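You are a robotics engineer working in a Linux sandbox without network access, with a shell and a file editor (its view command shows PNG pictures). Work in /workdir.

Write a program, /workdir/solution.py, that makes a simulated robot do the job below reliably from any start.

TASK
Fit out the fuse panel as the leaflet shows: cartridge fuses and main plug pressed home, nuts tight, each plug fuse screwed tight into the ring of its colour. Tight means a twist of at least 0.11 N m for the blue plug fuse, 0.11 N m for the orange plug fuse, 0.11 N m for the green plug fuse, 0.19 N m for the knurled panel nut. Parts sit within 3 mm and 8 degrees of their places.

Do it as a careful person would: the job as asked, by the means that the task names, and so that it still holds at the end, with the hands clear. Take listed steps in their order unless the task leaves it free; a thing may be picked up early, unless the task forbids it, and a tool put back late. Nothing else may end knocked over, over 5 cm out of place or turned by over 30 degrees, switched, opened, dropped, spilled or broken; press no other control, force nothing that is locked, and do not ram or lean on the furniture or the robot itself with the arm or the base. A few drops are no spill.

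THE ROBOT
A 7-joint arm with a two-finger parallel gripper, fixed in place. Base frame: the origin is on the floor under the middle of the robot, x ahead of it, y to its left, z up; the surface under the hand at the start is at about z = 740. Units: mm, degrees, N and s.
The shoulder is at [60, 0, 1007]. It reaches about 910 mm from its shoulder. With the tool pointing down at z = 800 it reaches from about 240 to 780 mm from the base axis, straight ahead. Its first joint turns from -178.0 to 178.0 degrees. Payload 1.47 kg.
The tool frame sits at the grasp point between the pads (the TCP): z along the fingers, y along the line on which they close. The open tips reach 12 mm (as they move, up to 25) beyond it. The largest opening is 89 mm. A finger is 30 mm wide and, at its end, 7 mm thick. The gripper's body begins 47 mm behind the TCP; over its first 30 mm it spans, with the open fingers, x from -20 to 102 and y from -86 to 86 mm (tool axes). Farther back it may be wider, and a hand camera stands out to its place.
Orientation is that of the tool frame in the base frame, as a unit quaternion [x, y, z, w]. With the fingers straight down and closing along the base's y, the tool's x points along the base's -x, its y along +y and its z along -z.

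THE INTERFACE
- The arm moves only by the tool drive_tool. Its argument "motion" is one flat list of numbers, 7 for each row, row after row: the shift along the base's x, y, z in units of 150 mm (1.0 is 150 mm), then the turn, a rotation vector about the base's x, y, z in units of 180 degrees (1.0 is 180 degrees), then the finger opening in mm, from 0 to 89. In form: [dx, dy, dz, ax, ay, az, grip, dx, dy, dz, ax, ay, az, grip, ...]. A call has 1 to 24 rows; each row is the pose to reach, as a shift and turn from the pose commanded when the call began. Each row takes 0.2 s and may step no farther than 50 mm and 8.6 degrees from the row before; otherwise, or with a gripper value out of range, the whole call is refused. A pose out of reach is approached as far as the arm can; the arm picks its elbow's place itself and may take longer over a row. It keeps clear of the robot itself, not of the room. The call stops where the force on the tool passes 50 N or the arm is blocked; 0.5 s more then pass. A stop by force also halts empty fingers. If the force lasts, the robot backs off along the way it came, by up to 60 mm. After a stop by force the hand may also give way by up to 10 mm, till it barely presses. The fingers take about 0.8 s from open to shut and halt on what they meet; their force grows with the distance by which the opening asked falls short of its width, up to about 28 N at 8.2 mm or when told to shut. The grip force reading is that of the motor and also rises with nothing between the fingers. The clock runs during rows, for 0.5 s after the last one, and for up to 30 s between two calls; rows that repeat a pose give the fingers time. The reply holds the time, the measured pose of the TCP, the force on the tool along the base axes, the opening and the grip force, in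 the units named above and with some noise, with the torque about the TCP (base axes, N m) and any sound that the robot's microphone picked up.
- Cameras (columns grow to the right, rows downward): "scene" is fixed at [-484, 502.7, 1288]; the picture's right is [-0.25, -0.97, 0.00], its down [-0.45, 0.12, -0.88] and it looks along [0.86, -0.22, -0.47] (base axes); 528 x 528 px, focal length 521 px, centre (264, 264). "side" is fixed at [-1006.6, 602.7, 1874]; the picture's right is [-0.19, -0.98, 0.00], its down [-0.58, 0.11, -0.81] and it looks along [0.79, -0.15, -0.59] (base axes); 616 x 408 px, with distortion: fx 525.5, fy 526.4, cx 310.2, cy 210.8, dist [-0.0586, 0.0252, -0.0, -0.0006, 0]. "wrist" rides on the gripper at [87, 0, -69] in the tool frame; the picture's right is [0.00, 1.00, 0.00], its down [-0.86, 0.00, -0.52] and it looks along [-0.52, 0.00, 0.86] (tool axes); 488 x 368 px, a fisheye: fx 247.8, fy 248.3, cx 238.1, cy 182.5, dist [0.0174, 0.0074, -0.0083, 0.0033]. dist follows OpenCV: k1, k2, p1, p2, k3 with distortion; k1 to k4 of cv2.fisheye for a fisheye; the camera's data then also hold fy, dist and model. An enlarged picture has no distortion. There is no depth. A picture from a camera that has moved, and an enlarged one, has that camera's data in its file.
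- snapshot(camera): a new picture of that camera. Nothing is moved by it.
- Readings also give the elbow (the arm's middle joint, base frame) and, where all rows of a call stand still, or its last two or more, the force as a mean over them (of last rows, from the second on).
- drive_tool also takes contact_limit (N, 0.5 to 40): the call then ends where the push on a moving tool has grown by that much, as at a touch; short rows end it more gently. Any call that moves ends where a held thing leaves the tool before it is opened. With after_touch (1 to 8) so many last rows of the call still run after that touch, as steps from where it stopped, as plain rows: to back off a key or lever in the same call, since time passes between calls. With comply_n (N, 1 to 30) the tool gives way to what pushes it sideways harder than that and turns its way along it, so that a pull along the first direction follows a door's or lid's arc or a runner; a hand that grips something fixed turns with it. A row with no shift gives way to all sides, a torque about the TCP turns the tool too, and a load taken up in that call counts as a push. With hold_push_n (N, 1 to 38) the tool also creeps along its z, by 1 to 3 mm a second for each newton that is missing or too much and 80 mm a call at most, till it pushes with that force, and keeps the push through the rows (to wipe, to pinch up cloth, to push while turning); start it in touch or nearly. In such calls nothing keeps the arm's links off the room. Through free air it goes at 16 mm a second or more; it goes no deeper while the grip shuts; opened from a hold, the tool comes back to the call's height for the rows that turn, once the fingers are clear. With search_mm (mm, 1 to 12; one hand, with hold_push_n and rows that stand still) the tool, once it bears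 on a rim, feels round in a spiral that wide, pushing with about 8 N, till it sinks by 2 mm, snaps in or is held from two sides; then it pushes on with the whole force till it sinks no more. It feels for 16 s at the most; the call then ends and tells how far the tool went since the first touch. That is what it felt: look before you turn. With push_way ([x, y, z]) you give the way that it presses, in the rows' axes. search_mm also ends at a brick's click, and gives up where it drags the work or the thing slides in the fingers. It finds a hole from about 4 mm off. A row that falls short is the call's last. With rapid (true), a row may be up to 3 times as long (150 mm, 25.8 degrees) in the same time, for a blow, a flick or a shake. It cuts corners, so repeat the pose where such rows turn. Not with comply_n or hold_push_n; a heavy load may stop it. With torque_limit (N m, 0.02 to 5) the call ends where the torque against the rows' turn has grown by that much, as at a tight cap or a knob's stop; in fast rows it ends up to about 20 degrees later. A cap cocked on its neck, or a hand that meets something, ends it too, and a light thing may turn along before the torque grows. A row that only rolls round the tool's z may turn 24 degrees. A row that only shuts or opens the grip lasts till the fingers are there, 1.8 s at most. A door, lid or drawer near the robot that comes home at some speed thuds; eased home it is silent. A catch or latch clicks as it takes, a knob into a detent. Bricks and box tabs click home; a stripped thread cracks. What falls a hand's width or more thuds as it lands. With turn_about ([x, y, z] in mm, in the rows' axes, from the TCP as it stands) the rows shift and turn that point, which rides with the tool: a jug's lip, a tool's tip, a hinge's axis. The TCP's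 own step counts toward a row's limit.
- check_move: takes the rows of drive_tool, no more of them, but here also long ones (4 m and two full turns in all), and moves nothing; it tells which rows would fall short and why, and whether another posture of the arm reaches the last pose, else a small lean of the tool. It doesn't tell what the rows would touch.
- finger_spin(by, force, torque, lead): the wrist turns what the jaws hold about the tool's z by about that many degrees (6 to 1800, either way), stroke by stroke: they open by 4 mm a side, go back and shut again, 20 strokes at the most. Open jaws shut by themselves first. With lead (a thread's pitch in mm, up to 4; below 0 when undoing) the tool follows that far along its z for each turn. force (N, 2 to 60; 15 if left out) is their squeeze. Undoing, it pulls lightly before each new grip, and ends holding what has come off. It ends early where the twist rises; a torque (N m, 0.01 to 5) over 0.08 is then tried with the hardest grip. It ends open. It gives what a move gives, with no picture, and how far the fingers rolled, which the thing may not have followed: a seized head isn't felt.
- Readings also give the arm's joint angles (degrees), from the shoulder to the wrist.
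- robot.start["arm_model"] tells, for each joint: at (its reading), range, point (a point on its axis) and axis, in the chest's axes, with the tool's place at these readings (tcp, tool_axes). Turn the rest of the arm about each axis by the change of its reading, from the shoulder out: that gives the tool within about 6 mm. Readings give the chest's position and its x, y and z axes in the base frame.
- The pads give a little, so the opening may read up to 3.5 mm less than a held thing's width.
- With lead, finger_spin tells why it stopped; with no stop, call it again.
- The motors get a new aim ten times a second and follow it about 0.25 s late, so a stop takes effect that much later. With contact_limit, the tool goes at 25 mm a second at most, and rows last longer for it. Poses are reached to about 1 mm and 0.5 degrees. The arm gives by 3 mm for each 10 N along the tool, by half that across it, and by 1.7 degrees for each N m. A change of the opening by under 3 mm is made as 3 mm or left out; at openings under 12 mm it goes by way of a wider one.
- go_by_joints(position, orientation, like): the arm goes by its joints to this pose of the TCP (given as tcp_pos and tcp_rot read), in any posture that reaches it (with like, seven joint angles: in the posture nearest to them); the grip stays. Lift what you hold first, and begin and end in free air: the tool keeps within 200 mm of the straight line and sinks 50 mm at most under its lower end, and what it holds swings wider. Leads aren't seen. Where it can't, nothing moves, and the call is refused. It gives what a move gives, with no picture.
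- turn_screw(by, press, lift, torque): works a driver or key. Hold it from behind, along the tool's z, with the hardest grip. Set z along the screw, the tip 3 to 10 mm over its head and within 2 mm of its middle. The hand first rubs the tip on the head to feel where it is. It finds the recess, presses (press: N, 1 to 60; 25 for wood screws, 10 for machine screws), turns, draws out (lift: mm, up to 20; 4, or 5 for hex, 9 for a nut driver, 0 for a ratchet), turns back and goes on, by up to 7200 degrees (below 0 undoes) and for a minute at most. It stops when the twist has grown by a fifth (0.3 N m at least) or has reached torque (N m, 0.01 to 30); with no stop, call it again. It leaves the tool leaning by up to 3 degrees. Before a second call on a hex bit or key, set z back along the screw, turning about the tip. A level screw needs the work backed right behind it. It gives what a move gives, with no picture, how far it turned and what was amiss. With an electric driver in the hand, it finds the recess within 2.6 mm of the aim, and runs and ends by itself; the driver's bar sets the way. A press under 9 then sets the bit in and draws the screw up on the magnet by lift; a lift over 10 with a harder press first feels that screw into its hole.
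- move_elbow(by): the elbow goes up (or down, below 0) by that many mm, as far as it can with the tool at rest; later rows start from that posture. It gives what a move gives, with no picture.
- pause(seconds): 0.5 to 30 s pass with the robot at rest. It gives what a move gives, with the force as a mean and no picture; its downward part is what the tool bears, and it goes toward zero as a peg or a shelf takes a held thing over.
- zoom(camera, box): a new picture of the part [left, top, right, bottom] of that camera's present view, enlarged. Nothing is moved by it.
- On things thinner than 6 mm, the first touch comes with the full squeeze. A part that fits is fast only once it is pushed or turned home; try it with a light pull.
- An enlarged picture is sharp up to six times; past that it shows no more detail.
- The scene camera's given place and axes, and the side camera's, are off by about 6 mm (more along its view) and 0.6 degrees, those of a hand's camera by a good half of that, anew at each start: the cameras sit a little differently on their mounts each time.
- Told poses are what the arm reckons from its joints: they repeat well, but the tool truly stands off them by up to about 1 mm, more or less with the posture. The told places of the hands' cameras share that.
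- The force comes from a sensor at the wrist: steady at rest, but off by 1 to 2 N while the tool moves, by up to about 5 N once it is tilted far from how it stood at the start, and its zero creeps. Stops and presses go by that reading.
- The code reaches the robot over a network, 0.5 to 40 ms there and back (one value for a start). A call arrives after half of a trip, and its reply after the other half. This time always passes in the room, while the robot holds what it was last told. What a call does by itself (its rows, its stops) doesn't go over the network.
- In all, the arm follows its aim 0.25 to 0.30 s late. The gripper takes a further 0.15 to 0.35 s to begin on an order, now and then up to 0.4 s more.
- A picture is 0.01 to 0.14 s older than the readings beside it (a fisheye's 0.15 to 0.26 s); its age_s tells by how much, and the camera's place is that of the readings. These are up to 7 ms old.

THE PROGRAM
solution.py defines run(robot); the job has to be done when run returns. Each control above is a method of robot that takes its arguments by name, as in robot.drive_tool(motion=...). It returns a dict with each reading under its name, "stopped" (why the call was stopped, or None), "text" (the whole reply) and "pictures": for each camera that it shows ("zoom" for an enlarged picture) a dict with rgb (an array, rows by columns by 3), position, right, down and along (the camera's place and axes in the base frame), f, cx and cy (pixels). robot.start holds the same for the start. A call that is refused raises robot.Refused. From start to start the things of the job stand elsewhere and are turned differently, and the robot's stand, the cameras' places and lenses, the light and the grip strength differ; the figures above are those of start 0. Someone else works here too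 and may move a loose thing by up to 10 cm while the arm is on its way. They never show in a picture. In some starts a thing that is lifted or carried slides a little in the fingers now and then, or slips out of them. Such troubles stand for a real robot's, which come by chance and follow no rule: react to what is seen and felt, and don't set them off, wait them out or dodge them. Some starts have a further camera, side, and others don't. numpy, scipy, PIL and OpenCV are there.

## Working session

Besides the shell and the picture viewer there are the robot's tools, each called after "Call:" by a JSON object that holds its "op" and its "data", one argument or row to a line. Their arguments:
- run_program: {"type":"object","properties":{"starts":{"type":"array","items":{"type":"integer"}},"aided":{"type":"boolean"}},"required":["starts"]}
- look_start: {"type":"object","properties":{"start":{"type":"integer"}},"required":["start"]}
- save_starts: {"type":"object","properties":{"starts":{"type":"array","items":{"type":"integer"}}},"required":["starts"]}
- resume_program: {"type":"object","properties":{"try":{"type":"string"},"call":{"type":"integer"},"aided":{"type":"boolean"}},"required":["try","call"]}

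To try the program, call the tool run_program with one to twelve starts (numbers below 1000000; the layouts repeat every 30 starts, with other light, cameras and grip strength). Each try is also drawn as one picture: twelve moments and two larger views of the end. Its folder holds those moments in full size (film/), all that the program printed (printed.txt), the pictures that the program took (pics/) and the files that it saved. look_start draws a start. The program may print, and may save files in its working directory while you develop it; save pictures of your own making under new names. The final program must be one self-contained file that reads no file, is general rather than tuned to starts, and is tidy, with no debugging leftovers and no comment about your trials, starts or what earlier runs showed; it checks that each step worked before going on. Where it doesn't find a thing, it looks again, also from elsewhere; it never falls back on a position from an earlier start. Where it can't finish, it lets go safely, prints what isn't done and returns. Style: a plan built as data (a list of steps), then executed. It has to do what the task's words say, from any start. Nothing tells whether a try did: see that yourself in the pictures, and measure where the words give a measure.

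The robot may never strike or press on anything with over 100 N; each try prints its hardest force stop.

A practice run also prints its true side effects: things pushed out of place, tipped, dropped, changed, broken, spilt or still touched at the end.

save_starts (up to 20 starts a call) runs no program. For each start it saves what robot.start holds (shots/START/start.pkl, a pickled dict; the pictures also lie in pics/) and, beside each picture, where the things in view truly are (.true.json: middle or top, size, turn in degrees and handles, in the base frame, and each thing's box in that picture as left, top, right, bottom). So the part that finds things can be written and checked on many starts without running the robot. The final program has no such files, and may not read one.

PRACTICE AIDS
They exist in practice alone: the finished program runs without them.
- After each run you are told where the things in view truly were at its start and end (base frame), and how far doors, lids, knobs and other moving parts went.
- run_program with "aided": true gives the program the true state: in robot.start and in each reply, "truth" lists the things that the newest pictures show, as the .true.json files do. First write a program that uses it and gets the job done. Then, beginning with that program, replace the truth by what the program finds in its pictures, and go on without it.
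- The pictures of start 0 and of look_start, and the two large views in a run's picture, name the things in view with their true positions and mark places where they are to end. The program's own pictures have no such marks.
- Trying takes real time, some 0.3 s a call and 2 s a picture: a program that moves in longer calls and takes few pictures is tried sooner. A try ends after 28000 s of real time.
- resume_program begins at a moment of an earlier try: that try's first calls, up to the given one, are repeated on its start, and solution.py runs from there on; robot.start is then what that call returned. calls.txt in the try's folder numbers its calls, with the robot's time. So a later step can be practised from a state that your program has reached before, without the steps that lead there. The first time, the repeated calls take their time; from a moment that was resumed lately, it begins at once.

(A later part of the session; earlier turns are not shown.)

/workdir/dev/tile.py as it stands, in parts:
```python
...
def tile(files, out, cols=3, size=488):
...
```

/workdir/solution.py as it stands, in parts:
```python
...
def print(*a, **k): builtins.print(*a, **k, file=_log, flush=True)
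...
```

```bash
cd /workdir && ls && ls dev runs && cat dev/xlib.py dev/vlib.py dev/quiet.py dev/tile.py dev/pr.sh
```

```text
dev
mont.py
pics
runs
shots
solution.py
start0
dev:
e1.py
e2.py
e3.py
e4.py
e5.py
e6.py
e7.py
g1.py
g2.py
g3.py
g4.py
pr.sh
quiet.py
tile.py
vlib.py
x1.npy
x2.npy
xlib.py

runs:
002_start0
003_start0
004_start0
005_start0
006_start0
007_start0
008_start0
009_start1
009_start4
009_start6
009_start7
010_start0
010_start10
010_start11
010_start12
010_start13
010_start14
010_start15
010_start16
010_start17
010_start2
010_start8
010_start9
import numpy as np, time, pickle, cv2
from scipy.spatial.transform import Rotation as Rot
np.set_printoptions(precision=2, suppress=True, linewidth=160)
def Rz(a): return Rot.from_euler('z', a, degrees=True).as_matrix()
def down(yaw, tilt=0.0):
    """tool x points to `yaw`; tilt>0 swings the fingers toward the camera side"""
    return Rz(yaw) @ np.diag([1., -1., -1.]) @ Rot.from_euler('y', tilt, degrees=True).as_matrix()
class Arm:
    def __init__(s, robot):
        s.robot = robot; s.r = robot.start; s.sync(); s.grip = min(89., s.r['width']); s.log = []
        s.truth = {}; s.take(s.r)
    def take(s, r):
        if 'tcp_pos' in r: s.r = r
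        if 'truth' in r: s.T = r['truth']
    def sync(s):
        s.p = np.array(s.r['tcp_pos']); s.R = Rot.from_quat(s.r['tcp_rot']).as_matrix()
    @property
    def pos(s): return np.array(s.r['tcp_pos'])
    @property
    def rot(s): return Rot.from_quat(s.r['tcp_rot']).as_matrix()
    def show(s, tag=''):
        r = s.r
        print(tag, 't', r['t'], 'p', r['tcp_pos'], 'cmd', s.p, 'F', r['contact_force'], 'M', r['moment'], 'w', r['width'], r['grasp_force'], 'q', r['joint angles'], 'stop', r['stopped'], '|', [l for l in r['text'].split('\n') if l.split(':')[0] not in ('t','tcp_pos','tcp_rot','contact_force','moment','width','grasp_force','joint angles','elbow','chest position','chest axes')])
    def move(s, p=None, R=None, grip=None, step=40., turn=8., hold=0, **kw):
        p = s.p if p is None else np.array(p, float); R = s.R if R is None else R
        if grip is not None: s.grip = grip
        while True:
            d = p - s.p; w = Rot.from_matrix(R @ s.R.T).as_rotvec(degrees=True)
            n = max(1, int(np.ceil(max(np.linalg.norm(d) / step, np.linalg.norm(w) / turn))))
            m = min(n, 24 - hold)
            rows = [[*(d * k / n / 150), *(w * k / n / 180), s.grip] for k in range(1, m + 1)]
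            if m == n: rows += [rows[-1]] * hold
            s.take(s.robot.drive_tool(motion=[float(v) for r in rows for v in r], **kw))
            if s.r['stopped']:
                s.sync(); return False
            s.p = s.p + d * m / n; s.R = Rot.from_rotvec(w * m / n, degrees=True).as_matrix() @ s.R
            if m == n: return True
    def call(s, name, **kw):
        s.take(getattr(s.robot, name)(**kw)); s.sync(); return s.r
    def joints(s, p, R, like=None):
        kw = {} if like is None else dict(like=[float(v) for v in like])
        return s.call('go_by_joints', position=[float(v) for v in p], orientation=[float(v) for v in Rot.from_matrix(R).as_quat()], **kw)
    def zoom_at(s, X, half, cam=None):
        R = s.rot; c = s.pos + R @ [87, 0, -69]
        A = np.array([R @ [0, 1, 0], R @ [-0.856, 0, -0.518], R @ [-0.518, 0, 0.856]])
        v = A @ (np.array(X) - c); th = np.arctan2(np.hypot(v[0], v[1]), v[2]); u = v[:2] / np.hypot(v[0], v[1]) * th * 248 + [238, 182.5]
        h = 248 * half / np.linalg.norm(v)
        box = [max(0, u[0] - h), max(0, u[1] - h), min(488, u[0] + h), min(368, u[1] + h)]
        r = s.robot.zoom(camera='wrist', box=[int(round(b)) for b in box])
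        pic = r['pictures']['zoom']
        print('zoom', np.round(box), r['text'][:60], pic['f'], pic['cx'], pic['cy'], pic['rgb'].shape)
        return pic
def thing(T, name, k=0):
    return [t for t in T if t['name'] == name][k]
def exact(a, p, R=None, n=3):
    p = np.array(p, float); a.move(p, R, hold=1)
    for i in range(n):
        e = p - a.pos
        if np.linalg.norm(e) < .25: break
        a.move(a.p + e, hold=1)
def tr(a, name): print('   TRUTH', [(t['centre'], t['yaw'], t['tilt']) for t in a.T if t['name'] == name])
import numpy as np, cv2, pickle
from scipy.spatial.transform import Rotation as Rot
from scipy.optimize import least_squares
from scipy.ndimage import map_coordinates
np.set_printoptions(precision=2, suppress=True, linewidth=160)
def Rz(a): return Rot.from_euler('z', a, degrees=True).as_matrix()
class V:
    def __init__(s, pic):
        s.rgb = pic['rgb']; s.f = pic['f']; s.c = np.array([pic['cx'], pic['cy']]) - .5
        u, _, vt = np.linalg.svd(np.array([pic['right'], pic['down'], pic['along']], float)); s.A0 = u @ vt; s.p0 = np.array(pic['position'], float)
        s.L = cv2.GaussianBlur(np.sqrt(s.rgb.astype(np.float32) / 255), (0, 0), 0.8)
        s.fix(np.zeros(6))
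    def fix(s, h):
        s.A = Rot.from_rotvec(h[3:6], degrees=True).as_matrix().T @ s.A0; s.p = s.p0 + s.A0.T @ h[:3]; return s
    def project(s, X):
        v = (X - s.p) @ s.A.T; return v[..., :2] / v[..., 2:] * s.f + s.c
    def ray(s, uv):
        uv = np.asarray(uv, float); d = np.concatenate([(uv - s.c) / s.f, np.ones(uv.shape[:-1] + (1,))], -1) @ s.A; return d / np.linalg.norm(d, axis=-1, keepdims=True)
    def onz(s, uv, z):
        d = s.ray(uv); return s.p + d * ((z - s.p[2]) / d[..., 2:])
    def edges(s, P, Q, w, sign):
        a = s.project(P); t = s.project(Q) - a; t /= np.linalg.norm(t, axis=1, keepdims=True); n = np.c_[-t[:, 1], t[:, 0]]
        k = np.arange(-w - 1, w + 1.01, .5); S = a[:, None] + n[:, None] * k[None, :, None]
        I = np.stack([map_coordinates(s.L[..., c], [S[..., 1], S[..., 0]], order=1, mode='nearest') for c in range(3)], -1)
        G = I[:, 2:] - I[:, :-2]
        g = np.where(np.any(sign != 0, axis=1)[:, None], np.einsum('nkc,nc->nk', G, sign), np.linalg.norm(G, axis=2))
        j = np.argmax(g[:, 1:-1], 1) + 1; i = np.arange(len(a)); y0, y1, y2 = g[i, j - 1], g[i, j], g[i, j + 1]
        off = k[1:-1][j] + .25 * (y0 - y2) / np.minimum(y0 - 2 * y1 + y2, -1e-9)
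        ok = (y1 >= y0) & (y1 >= y2) & (y1 > .02) & (a > 3).all(1) & (a < 484).all(1)
        return a + n * off[:, None], n, ok, y1
def circle(c, r, n=48):
    t = np.arange(n) * 2 * np.pi / n; f = lambda t: np.array(c) + r * np.c_[np.cos(t), np.sin(t), 0 * t]
    return f(t), f(t + .01)
def seg(a, b, n=8, m=.12):
    a = np.array(a, float); b = np.array(b, float); t = np.linspace(m, 1 - m, n)[:, None]; return a + (b - a) * t, a + (b - a) * (t + .01)
def draw(v, P, z=2, col=(0, 255, 0), im=None):
    if im is None: im = cv2.resize(v.rgb[:, :, ::-1], None, fx=z, fy=z, interpolation=cv2.INTER_CUBIC)
    for u in (v.project(P) + .5) * z - .5:
        if np.all(np.abs(u) < 5000): cv2.circle(im, (int(u[0] * 16), int(u[1] * 16)), 16, col, -1, cv2.LINE_AA, 4)
    return im
import json
def loadpic(base):
    d = json.load(open(base + '.json')); d['rgb'] = cv2.imread(base + '.png')[:, :, ::-1].copy(); return d
import builtins
_log = open('log.txt', 'w')
def print(*a, **k): builtins.print(*a, **k, file=_log, flush=True)
import sys, cv2, numpy as np, os
def tile(files, out, cols=3, size=488):
    ims=[]
    for f in files:
        im=cv2.imread(f) if isinstance(f,str) else f
        s=size/max(im.shape[:2]); im=cv2.resize(im,None,fx=s,fy=s,interpolation=cv2.INTER_AREA if s<1 else cv2.INTER_CUBIC)
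        c=np.zeros((size,size,3),np.uint8); c[:im.shape[0],:im.shape[1]]=im[:size,:size]
        if isinstance(f,str): cv2.putText(c,os.path.basename(f)[:-4],(4,14),0,0.45,(0,255,255),1)
        ims.append(c)
    while len(ims)%cols: ims.append(np.zeros_like(ims[0]))
    cv2.imwrite(out,np.vstack([np.hstack(ims[i:i+cols]) for i in range(0,len(ims),cols)]))
if __name__=='__main__':
    tile(sys.argv[3:],'/workdir/pics/t.png',int(sys.argv[1]),int(sys.argv[2]))
#!/bin/bash
# compact print of a run's output
sed -e "s/\"joints allow a turn[^\"]*\",\? \?//" -e "s/'stops so far[^']*'//" -e 's/ q \[[^]]*\]//' -e "s/stop None //" -e "/^zoom/d" -e "s/'mean force: /'mf /" runs/$1*/printed.txt | cut -c1-${2:-220}
```

```bash
cd /workdir && cat dev/e7.py; cat shots/0/pics/*scene*.true.json 2>/dev/null | head -150; ls shots/0 shots/0/pics
```

```text
def roll(a, deg, grip, rate=24, dz=0, **kw):
    n = int(np.ceil(abs(deg) / rate)); z = a.R[:, 2]; t = a.r['t']
    rows = [[0, 0, -dz * k / n / 150, *(z * deg * k / n / 180), grip] for k in range(1, n + 1)]
    a.take(a.robot.drive_tool(motion=[float(v) for r in rows for v in r], **kw)); a.grip = grip
    print('roll', deg, rate, dz, kw, 'took', a.r['t'] - t, a.r['joint angles'], a.r['stopped'])
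    if a.r['stopped']: a.sync(); return False
    a.R = Rot.from_rotvec(z * deg, degrees=True).as_matrix() @ a.R; a.p = a.p - [0, 0, dz]; return True
_run = run
def run(robot):
    _run(robot)
    if abs(robot.start['tcp_pos'][0] - 29.6) > 1: return
    a = Arm(robot); a.take(robot.pause(seconds=.5)); a.sync(); a.move([250, 330, 950], down(135)); a.move([100, 400, 950], down(170))
    sc = robot.start['pictures']['scene']; out = []
    for yw, g in ((170, 89), (170, 45), (170, 10), (80, 45), (-10, 45)):
        a.move(R=down(yw), grip=g, hold=5)
        v = np.array([sc['right'], sc['down'], sc['along']]) @ (a.pos + [0, 0, 150] - sc['position']); u = v[:2] / v[2] * sc['f'] + 264; h = 200 / v[2] * sc['f']
        out.append((a.r, robot.zoom(camera='scene', box=[int(max(0, u[0] - h)), int(max(0, u[1] - h)), int(u[0] + h), int(u[1] + h)])['pictures']['zoom']))
    pickle.dump(out, open('hand.pkl', 'wb'))
    a.move([400, 400, 950], down(45)); a.move(R=down(135))
    for kw in (dict(), dict(torque_limit=.12), dict(rate=12, torque_limit=.12), dict(rate=8.5, torque_limit=.12), dict(rate=8.5), dict(rapid=True, dz=2), dict(rapid=True, dz=2, torque_limit=.12), dict(rate=18, dz=1.8, torque_limit=.12), dict(rate=18, dz=1.8)):
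        try:
            roll(a, 180, 45, **kw); roll(a, -180, 45)
        except robot.Refused as e: print(kw, e)
{"time_s": 0.0, "things": [{"name": "panel cover", "centre": [344.0, 288.0, 751.0], "size": [304.0, 132.0, 23.0], "yaw": -46.0, "tilt": 0, "foot_top_z": [740.0, 763.0], "box": [185, 279, 324, 373]}, {"name": "cartridge fuse", "centre": [204.0, 498.0, 761.0], "size": [51.0, 14.0, 14.0], "yaw": -45.0, "tilt": 8, "foot_top_z": [753.0, 769.0], "box": [140, 361, 168, 386]}, {"name": "cartridge fuse", "centre": [237.0, 532.0, 761.0], "size": [51.0, 14.0, 14.0], "yaw": -45.0, "tilt": 8, "foot_top_z": [753.0, 769.0], "box": [117, 352, 145, 376]}, {"name": "knurled panel nut", "centre": [243.0, 460.0, 755.0], "size": [24.0, 24.0, 15.0], "yaw": -2.0, "tilt": 0, "foot_top_z": [748.0, 763.0], "box": [168, 350, 183, 364]}, {"name": "knurled panel nut", "centre": [165.0, 462.0, 755.0], "size": [24.0, 24.0, 15.0], "yaw": -64.0, "tilt": 0, "foot_top_z": [748.0, 763.0], "box": [172, 379, 188, 394]}, {"name": "blue plug fuse", "centre": [483.0, 122.0, 758.0], "size": [33.0, 33.0, 36.0], "yaw": -39.0, "tilt": 0, "foot_top_z": [740.0, 776.0], "box": [309, 259, 324, 278]}, {"name": "orange plug fuse", "centre": [562.0, 28.0, 758.0], "size": [33.0, 33.0, 36.0], "yaw": -65.0, "tilt": 0, "foot_top_z": [740.0, 776.0], "box": [335, 241, 349, 258]}, {"name": "green plug fuse", "centre": [742.0, 245.0, 758.0], "size": [33.0, 33.0, 36.0], "yaw": 136.0, "tilt": 0, "foot_top_z": [740.0, 776.0], "box": [231, 222, 244, 238]}, {"name": "blue plug fuse", "centre": [640.0, 68.0, 758.0], "size": [33.0, 33.0, 36.0], "yaw": 43.0, "tilt": 0, "foot_top_z": [740.0, 776.0], "box": [309, 230, 322, 247]}, {"name": "main plug", "centre": [97.0, 549.0, 762.0], "size": [43.0, 43.0, 44.0], "yaw": 165.0, "tilt":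 0, "foot_top_z": [740.0, 784.0], "box": [107, 411, 139, 441]}, {"name": "fuse panel", "centre": [463.0, 421.0, 763.0], "size": [304.0, 132.0, 46.0], "yaw": -45.0, "tilt": 0, "foot_top_z": [740.0, 785.0], "box": [106, 251, 248, 342]}, {"name": "drilled fuse block", "centre": [587.0, 191.0, 751.0], "size": [116.0, 124.0, 22.0], "yaw": -45.0, "tilt": 0, "foot_top_z": [740.0, 762.0], "box": [239, 238, 308, 276]}]}shots/0:
pics
start.pkl

shots/0/pics:
000_scene.json
000_scene.png
000_scene.true.json
000_side.json
000_side.png
000_side.true.json
000_wrist.json
000_wrist.png
000_wrist.true.json
```

```bash
cd /workdir && cat solution.py | sed -n 50,200p; cat dev/g2.py; python3 -c "
import pickle,numpy as np
s=pickle.load(open('shots/0/start.pkl','rb'))
print(s.keys()); print(s['arm_model']); 
for k,p in s['pictures'].items(): print(k,{a:b for a,b in p.items() if a!='rgb'})
"
```

```text
        h = 248 * half / np.linalg.norm(v)
        box = [max(0, u[0] - h), max(0, u[1] - h), min(488, u[0] + h), min(368, u[1] + h)]
        r = s.robot.zoom(camera='wrist', box=[int(round(b)) for b in box])
        pic = r['pictures']['zoom']
        print('zoom', np.round(box), r['text'][:60], pic['f'], pic['cx'], pic['cy'], pic['rgb'].shape)
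        return pic
def thing(T, name, k=0):
    return [t for t in T if t['name'] == name][k]
def exact(a, p, R=None, n=3):
    p = np.array(p, float); a.move(p, R, hold=1)
    for i in range(n):
        e = p - a.pos
        if np.linalg.norm(e) < .25: break
        a.move(a.p + e, hold=1)
def tr(a, name): print('   TRUTH', [(t['centre'], t['yaw'], t['tilt']) for t in a.T if t['name'] == name])
def yaw(a): return np.degrees(np.arctan2(a.rot[1, 0], a.rot[0, 0]))
def run(robot):
    t0 = time.time()
    a = Arm(robot); T = robot.start['truth']; out = []; seen = {}
    C = thing(T, 'panel cover'); py = (round(C['yaw'] / 45) * 45 + 135) % 180 - 135; RP = Rz(py)
    O = np.array(C['centre']) + RP @ [-10, 175, 0]; O[2] = 740
    W = lambda x, y, z: O + RP @ [x, y, z]
    def note(r):
        for t in r.get('truth', []): seen[(t['name'], tuple(t['centre']))] = t
    note(robot.start)
    a.move(a.p + RP @ [-90, -20, 0], grip=50); a.show('retreat')
    y0 = 180 if a.r['joint angles'][6] < 0 else -180; p0 = a.p.copy(); S = W(-50, -200, 310)
    for k in (1, 2, 3): a.move(p0 + (S - p0) * k / 3, down(y0 + (py + 90 - y0) * k / 3))
    a.show('safe'); print(a.r['elbow'])
    h = np.degrees(np.arctan2(S[1], S[0] - 60))
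    a.joints(S, down(py + 90), [h, 0, 0, 110, 0, 80, h - py - 90]); a.show('posture'); print(a.r['elbow'])
    for x in (-300, -50, 200):
        R = down(py + 90, 31); a.move(W(x, -20, 380) - R @ [87, 0, -69], R, grip=89, hold=1); a.show('survey')
        r = robot.snapshot(camera='wrist'); note(r); out.append(('survey', a.r, r['pictures']['wrist']))
    P = [t for t in seen.values() if t['name'] == 'fuse panel']
    if P: O = np.array(P[0]['centre']); O[2] = 740
    def view(tag, X, yw, tilt, dist, half):
        R = down(yw, tilt); p = np.array(X) - dist * (R @ [-0.518, 0, 0.856]) - R @ [87, 0, -69]
        q = (p - O) @ RP; p = W(min(q[0], 290), min(q[1], 40), max(q[2], 130))
        a.move(p, R, hold=1)
        if 'out of reach' in a.r['text']: a.sync()
        a.show(tag); out.append((tag, a.r, a.zoom_at(X, half)))
    view('calib', W(0, 0, 30), py + 90, 31, 260, 140)
    view('calib', W(-10, 0, 30), py, 0, 240, 120)
    view('calib', W(-10, 0, 30), py + 90, 0, 240, 130)
    view('calib', W(-10, 0, 30), py + 180, 0, 240, 120)
    L = [t for t in seen.values() if t['name'] in ('cartridge fuse', 'knurled panel nut', 'main plug', 'panel cover') or 'plug fuse' in t['name']]
    L.sort(key=lambda t: (np.array(t['centre']) - O) @ RP[:, 0])
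    for t in L:
        view(t['name'], t['centre'], py + 180, 0, 240, 140 if 'cover' in t['name'] else 45); out[-1] += (t,)
    pickle.dump(dict(views=out, truth=list(seen.values()), start=robot.start), open('data.pkl', 'wb'))
    print('time', t0, time.time() - t0)
def roll(a, deg, grip, rate=24, dz=0, **kw):
    n = int(np.ceil(abs(deg) / rate)); z = a.R[:, 2]; t = a.r['t']
    rows = [[0, 0, -dz * k / n / 150, *(z * deg * k / n / 180), grip] for k in range(1, n + 1)]
    a.take(a.robot.drive_tool(motion=[float(v) for r in rows for v in r], **kw)); a.grip = grip
    print('roll', deg, rate, dz, kw, 'took', a.r['t'] - t, a.r['joint angles'], a.r['stopped'])
    if a.r['stopped']: a.sync(); return False
    a.R = Rot.from_rotvec(z * deg, degrees=True).as_matrix() @ a.R; a.p = a.p - [0, 0, dz]; return True
_run = run
def run(robot):
    _run(robot)
    if abs(robot.start['tcp_pos'][0] - 29.6) > 1: return
    a = Arm(robot); a.take(robot.pause(seconds=.5)); a.sync(); a.move([250, 330, 950], down(135)); a.move([100, 400, 950], down(170))
    sc = robot.start['pictures']['scene']; out = []
    for yw, g in ((170, 89), (170, 45), (170, 10), (80, 45), (-10, 45)):
        a.move(R=down(yw), grip=g, hold=5)
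        v = np.array([sc['right'], sc['down'], sc['along']]) @ (a.pos + [0, 0, 150] - sc['position']); u = v[:2] / v[2] * sc['f'] + 264; h = 200 / v[2] * sc['f']
        out.append((a.r, robot.zoom(camera='scene', box=[int(max(0, u[0] - h)), int(max(0, u[1] - h)), int(u[0] + h), int(u[1] + h)])['pictures']['zoom']))
    pickle.dump(out, open('hand.pkl', 'wb'))
    a.move([400, 400, 950], down(45)); a.move(R=down(135))
    for kw in (dict(), dict(torque_limit=.12), dict(rate=12, torque_limit=.12), dict(rate=8.5, torque_limit=.12), dict(rate=8.5), dict(rapid=True, dz=2), dict(rapid=True, dz=2, torque_limit=.12), dict(rate=18, dz=1.8, torque_limit=.12), dict(rate=18, dz=1.8)):
        try:
            roll(a, 180, 45, **kw); roll(a, -180, 45)
        except robot.Refused as e: print(kw, e)
import sys; sys.path.insert(0,'/workdir/dev')
from vlib import *; from tile import tile
G=pickle.load(open('/workdir/runs/004_start0/geo.pkl','rb'))
vs=[V(g[5]) for g in G if g[1]=='sock']+[V(loadpic('/workdir/runs/003_start0/pics/%03d_zoom'%k)) for k in (3,6)]
W=np.array([-1,-1,-1])/3**.5
def model(x):
    X,Y,Z,yaw,dx,dy,ro=x[6:13]; R=Rz(yaw); P=[];Q=[]
    for sx in(-1,1):
        for sy in(-1,1):
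            p,q=circle([sx*dx,sy*dy,0],ro); P.append(p);Q.append(q)
    return np.vstack(P)@R.T+[X,Y,Z],np.vstack(Q)@R.T+[X,Y,Z]
x=np.r_[np.load('/workdir/dev/x1.npy'),18]
for w in (5,3,2,2):
    P,Q=model(x); E=[v.fix(x[:6]).edges(P,Q,w,np.tile(W,(len(P),1))) for v in vs]
    def res(x):
        P,_=model(x); return np.concatenate([(((v.fix(x[:6]).project(P)-e[0])*e[1]).sum(1))[e[2]] for v,e in zip(vs,E)]+[x[:3]/5,x[3:6]/.5])
    r=least_squares(res,x,loss='soft_l1',f_scale=.3); x=r.x; print(x,np.median(np.abs(r.fun)),len(r.fun))
print(np.sqrt(np.diag(np.linalg.inv(r.jac.T@r.jac)))*.3)
for v,e in zip(vs,E):
    P,_=model(x); d=((v.fix(x[:6]).project(P)-e[0])*e[1]).sum(1); print(np.linalg.lstsq(e[1][e[2]],d[e[2]],rcond=None)[0]*270/v.f,end=' ')
np.save('/workdir/dev/x2.npy',x)
# rectified views on given planes
def ortho(v,z,x0,x1,y0,y1,s=6,O=np.array([463,421,0.]),R=Rz(-45)):
    xx,yy=np.meshgrid(np.arange(x0,x1,1/s),np.arange(y1,y0,-1/s)); X=np.stack([xx,yy,0*xx+z],-1)@R.T+O
    u=v.project(X).astype(np.float32); return cv2.remap(v.rgb[:,:,::-1],u[...,0],u[...,1],cv2.INTER_CUBIC)
tile([draw(v.fix(x[:6]),model(x)[0]) for v in vs[1:5:3]],'/workdir/pics/t.png',2,700)
print((x[6:9]-[463,421,740])@Rz(-45))
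dict_keys(['stopped', 'text', 't', 'tcp_pos', 'tcp_rot', 'contact_force', 'moment', 'width', 'grasp_force', 'joint angles', 'elbow', 'chest position', 'chest axes', 'pictures', 'arm_model'])
{'at': [36.54, -8.18, 0.11, 106.2, 0.02, 81.97, -143.33], 'range': [[-175.0, 175.0], [-116.0, 118.0], [-175.0, 175.0], [-3.0, 181.0], [-175.0, 175.0], [-95.0, 178.0], [-175.0, 175.0]], 'point': [[60.0, 0.0, 0.0], [60.0, 0.0, 0.0], [26.5, -24.8, 290.0], [68.2, 6.2, 297.5], [349.0, 215.1, 326.4], [349.0, 215.1, 326.4], [410.0, 260.4, 229.4]], 'axis': [[0.0, 0.0, 1.0], [-0.5953, 0.8035, 0.0], [-0.1143, -0.0847, 0.9898], [-0.5968, 0.8024, -0.0003], [0.7945, 0.5909, -0.1396], [-0.5968, 0.8024, 0.0001], [0.0, 0.0001, -1.0]], 'slides': [False, False, False, False, False, False, False], 'tcp': [410.0, 260.5, 79.6], 'tool_axes': [[-1.0, 0.0006, 0.0], [0.0006, 1.0, 0.0001], [0.0, 0.0001, -1.0]]}
scene {'position': array([-484. ,  502.7, 1288. ]), 'right': array([-0.2513, -0.9679,  0.    ]), 'down': array([-0.4518,  0.1173, -0.8844]), 'along': array([ 0.856 , -0.2223, -0.4668]), 'f': 520.9, 'cx': 264.0, 'cy': 264.0, 'age_s': 0.097}
wrist {'position': array([ 323. ,  260.6, 1156.2]), 'right': array([1.6e-03, 1.0e+00, 4.0e-04]), 'down': array([ 0.8554, -0.0016,  0.518 ]), 'along': array([ 5.180e-01, -4.000e-04, -8.554e-01]), 'f': 247.8, 'cx': 238.1, 'cy': 182.5, 'fy': 248.3, 'dist': array([ 0.0174,  0.0074, -0.0083,  0.0033]), 'model': 'fisheye', 'age_s': 0.183}
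side {'position': array([-1006.6,   602.7,  1874. ]), 'right': array([-0.188 , -0.9822,  0.    ]), 'down': array([-0.581 ,  0.1112, -0.8063]), 'along': array([ 0.7919, -0.1515, -0.5915]), 'f': 525.5, 'cx': 310.2, 'cy': 210.8, 'fy': 526.4, 'dist': array([-0.0586,  0.0252, -0.    , -0.0006,  0.    ]), 'model': 'radial', 'age_s': 0.105}
```

View /workdir/start0/pics/000_scene.png

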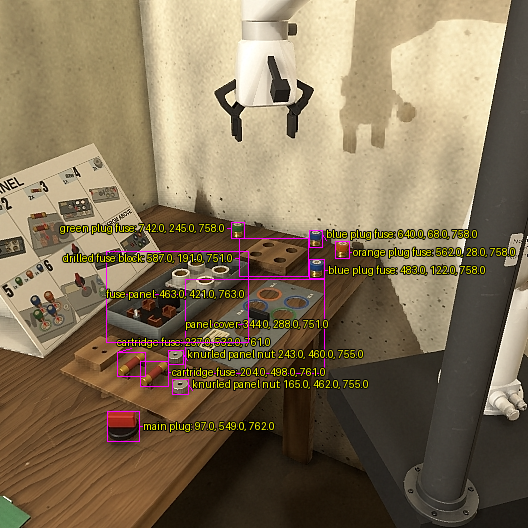

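View /workdir/start0/pics/000_wrist.png

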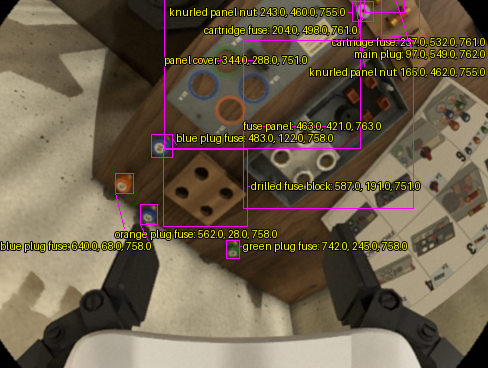

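```bash
cd /workdir && cat > dev/v1.py <<'E'
import pickle,glob,cv2,numpy as np,sys
sys.path.insert(0,'dev')
from tile import tile
fs=sorted(glob.glob('runs/009*/data.pkl')+glob.glob('runs/010*/data.pkl'),key=lambda f:int(f.split('start')[1].split('/')[0]))
for g in range(4):
    rows=[]
    for f in fs[g*4:g*4+4]:
        D=pickle.load(open(f,'rb'))
        ims=[v[2]['rgb'][:,:,::-1].copy() for v in D['views'] if v[0]=='survey']
        cv2.putText(ims[0],f.split('/')[1],(5,20),0,.6,(0,255,255),2)
        rows.append(np.hstack(ims))
    cv2.imwrite(f'pics/s{g}.png',np.vstack(rows))
H=pickle.load(open('runs/010_start12/hand.pkl','rb'))
tile([h[1]['rgb'][:,:,::-1] for h in H],'pics/t.png',3,528)
E
python3 dev/v1.py
```

```text
(no output)
```

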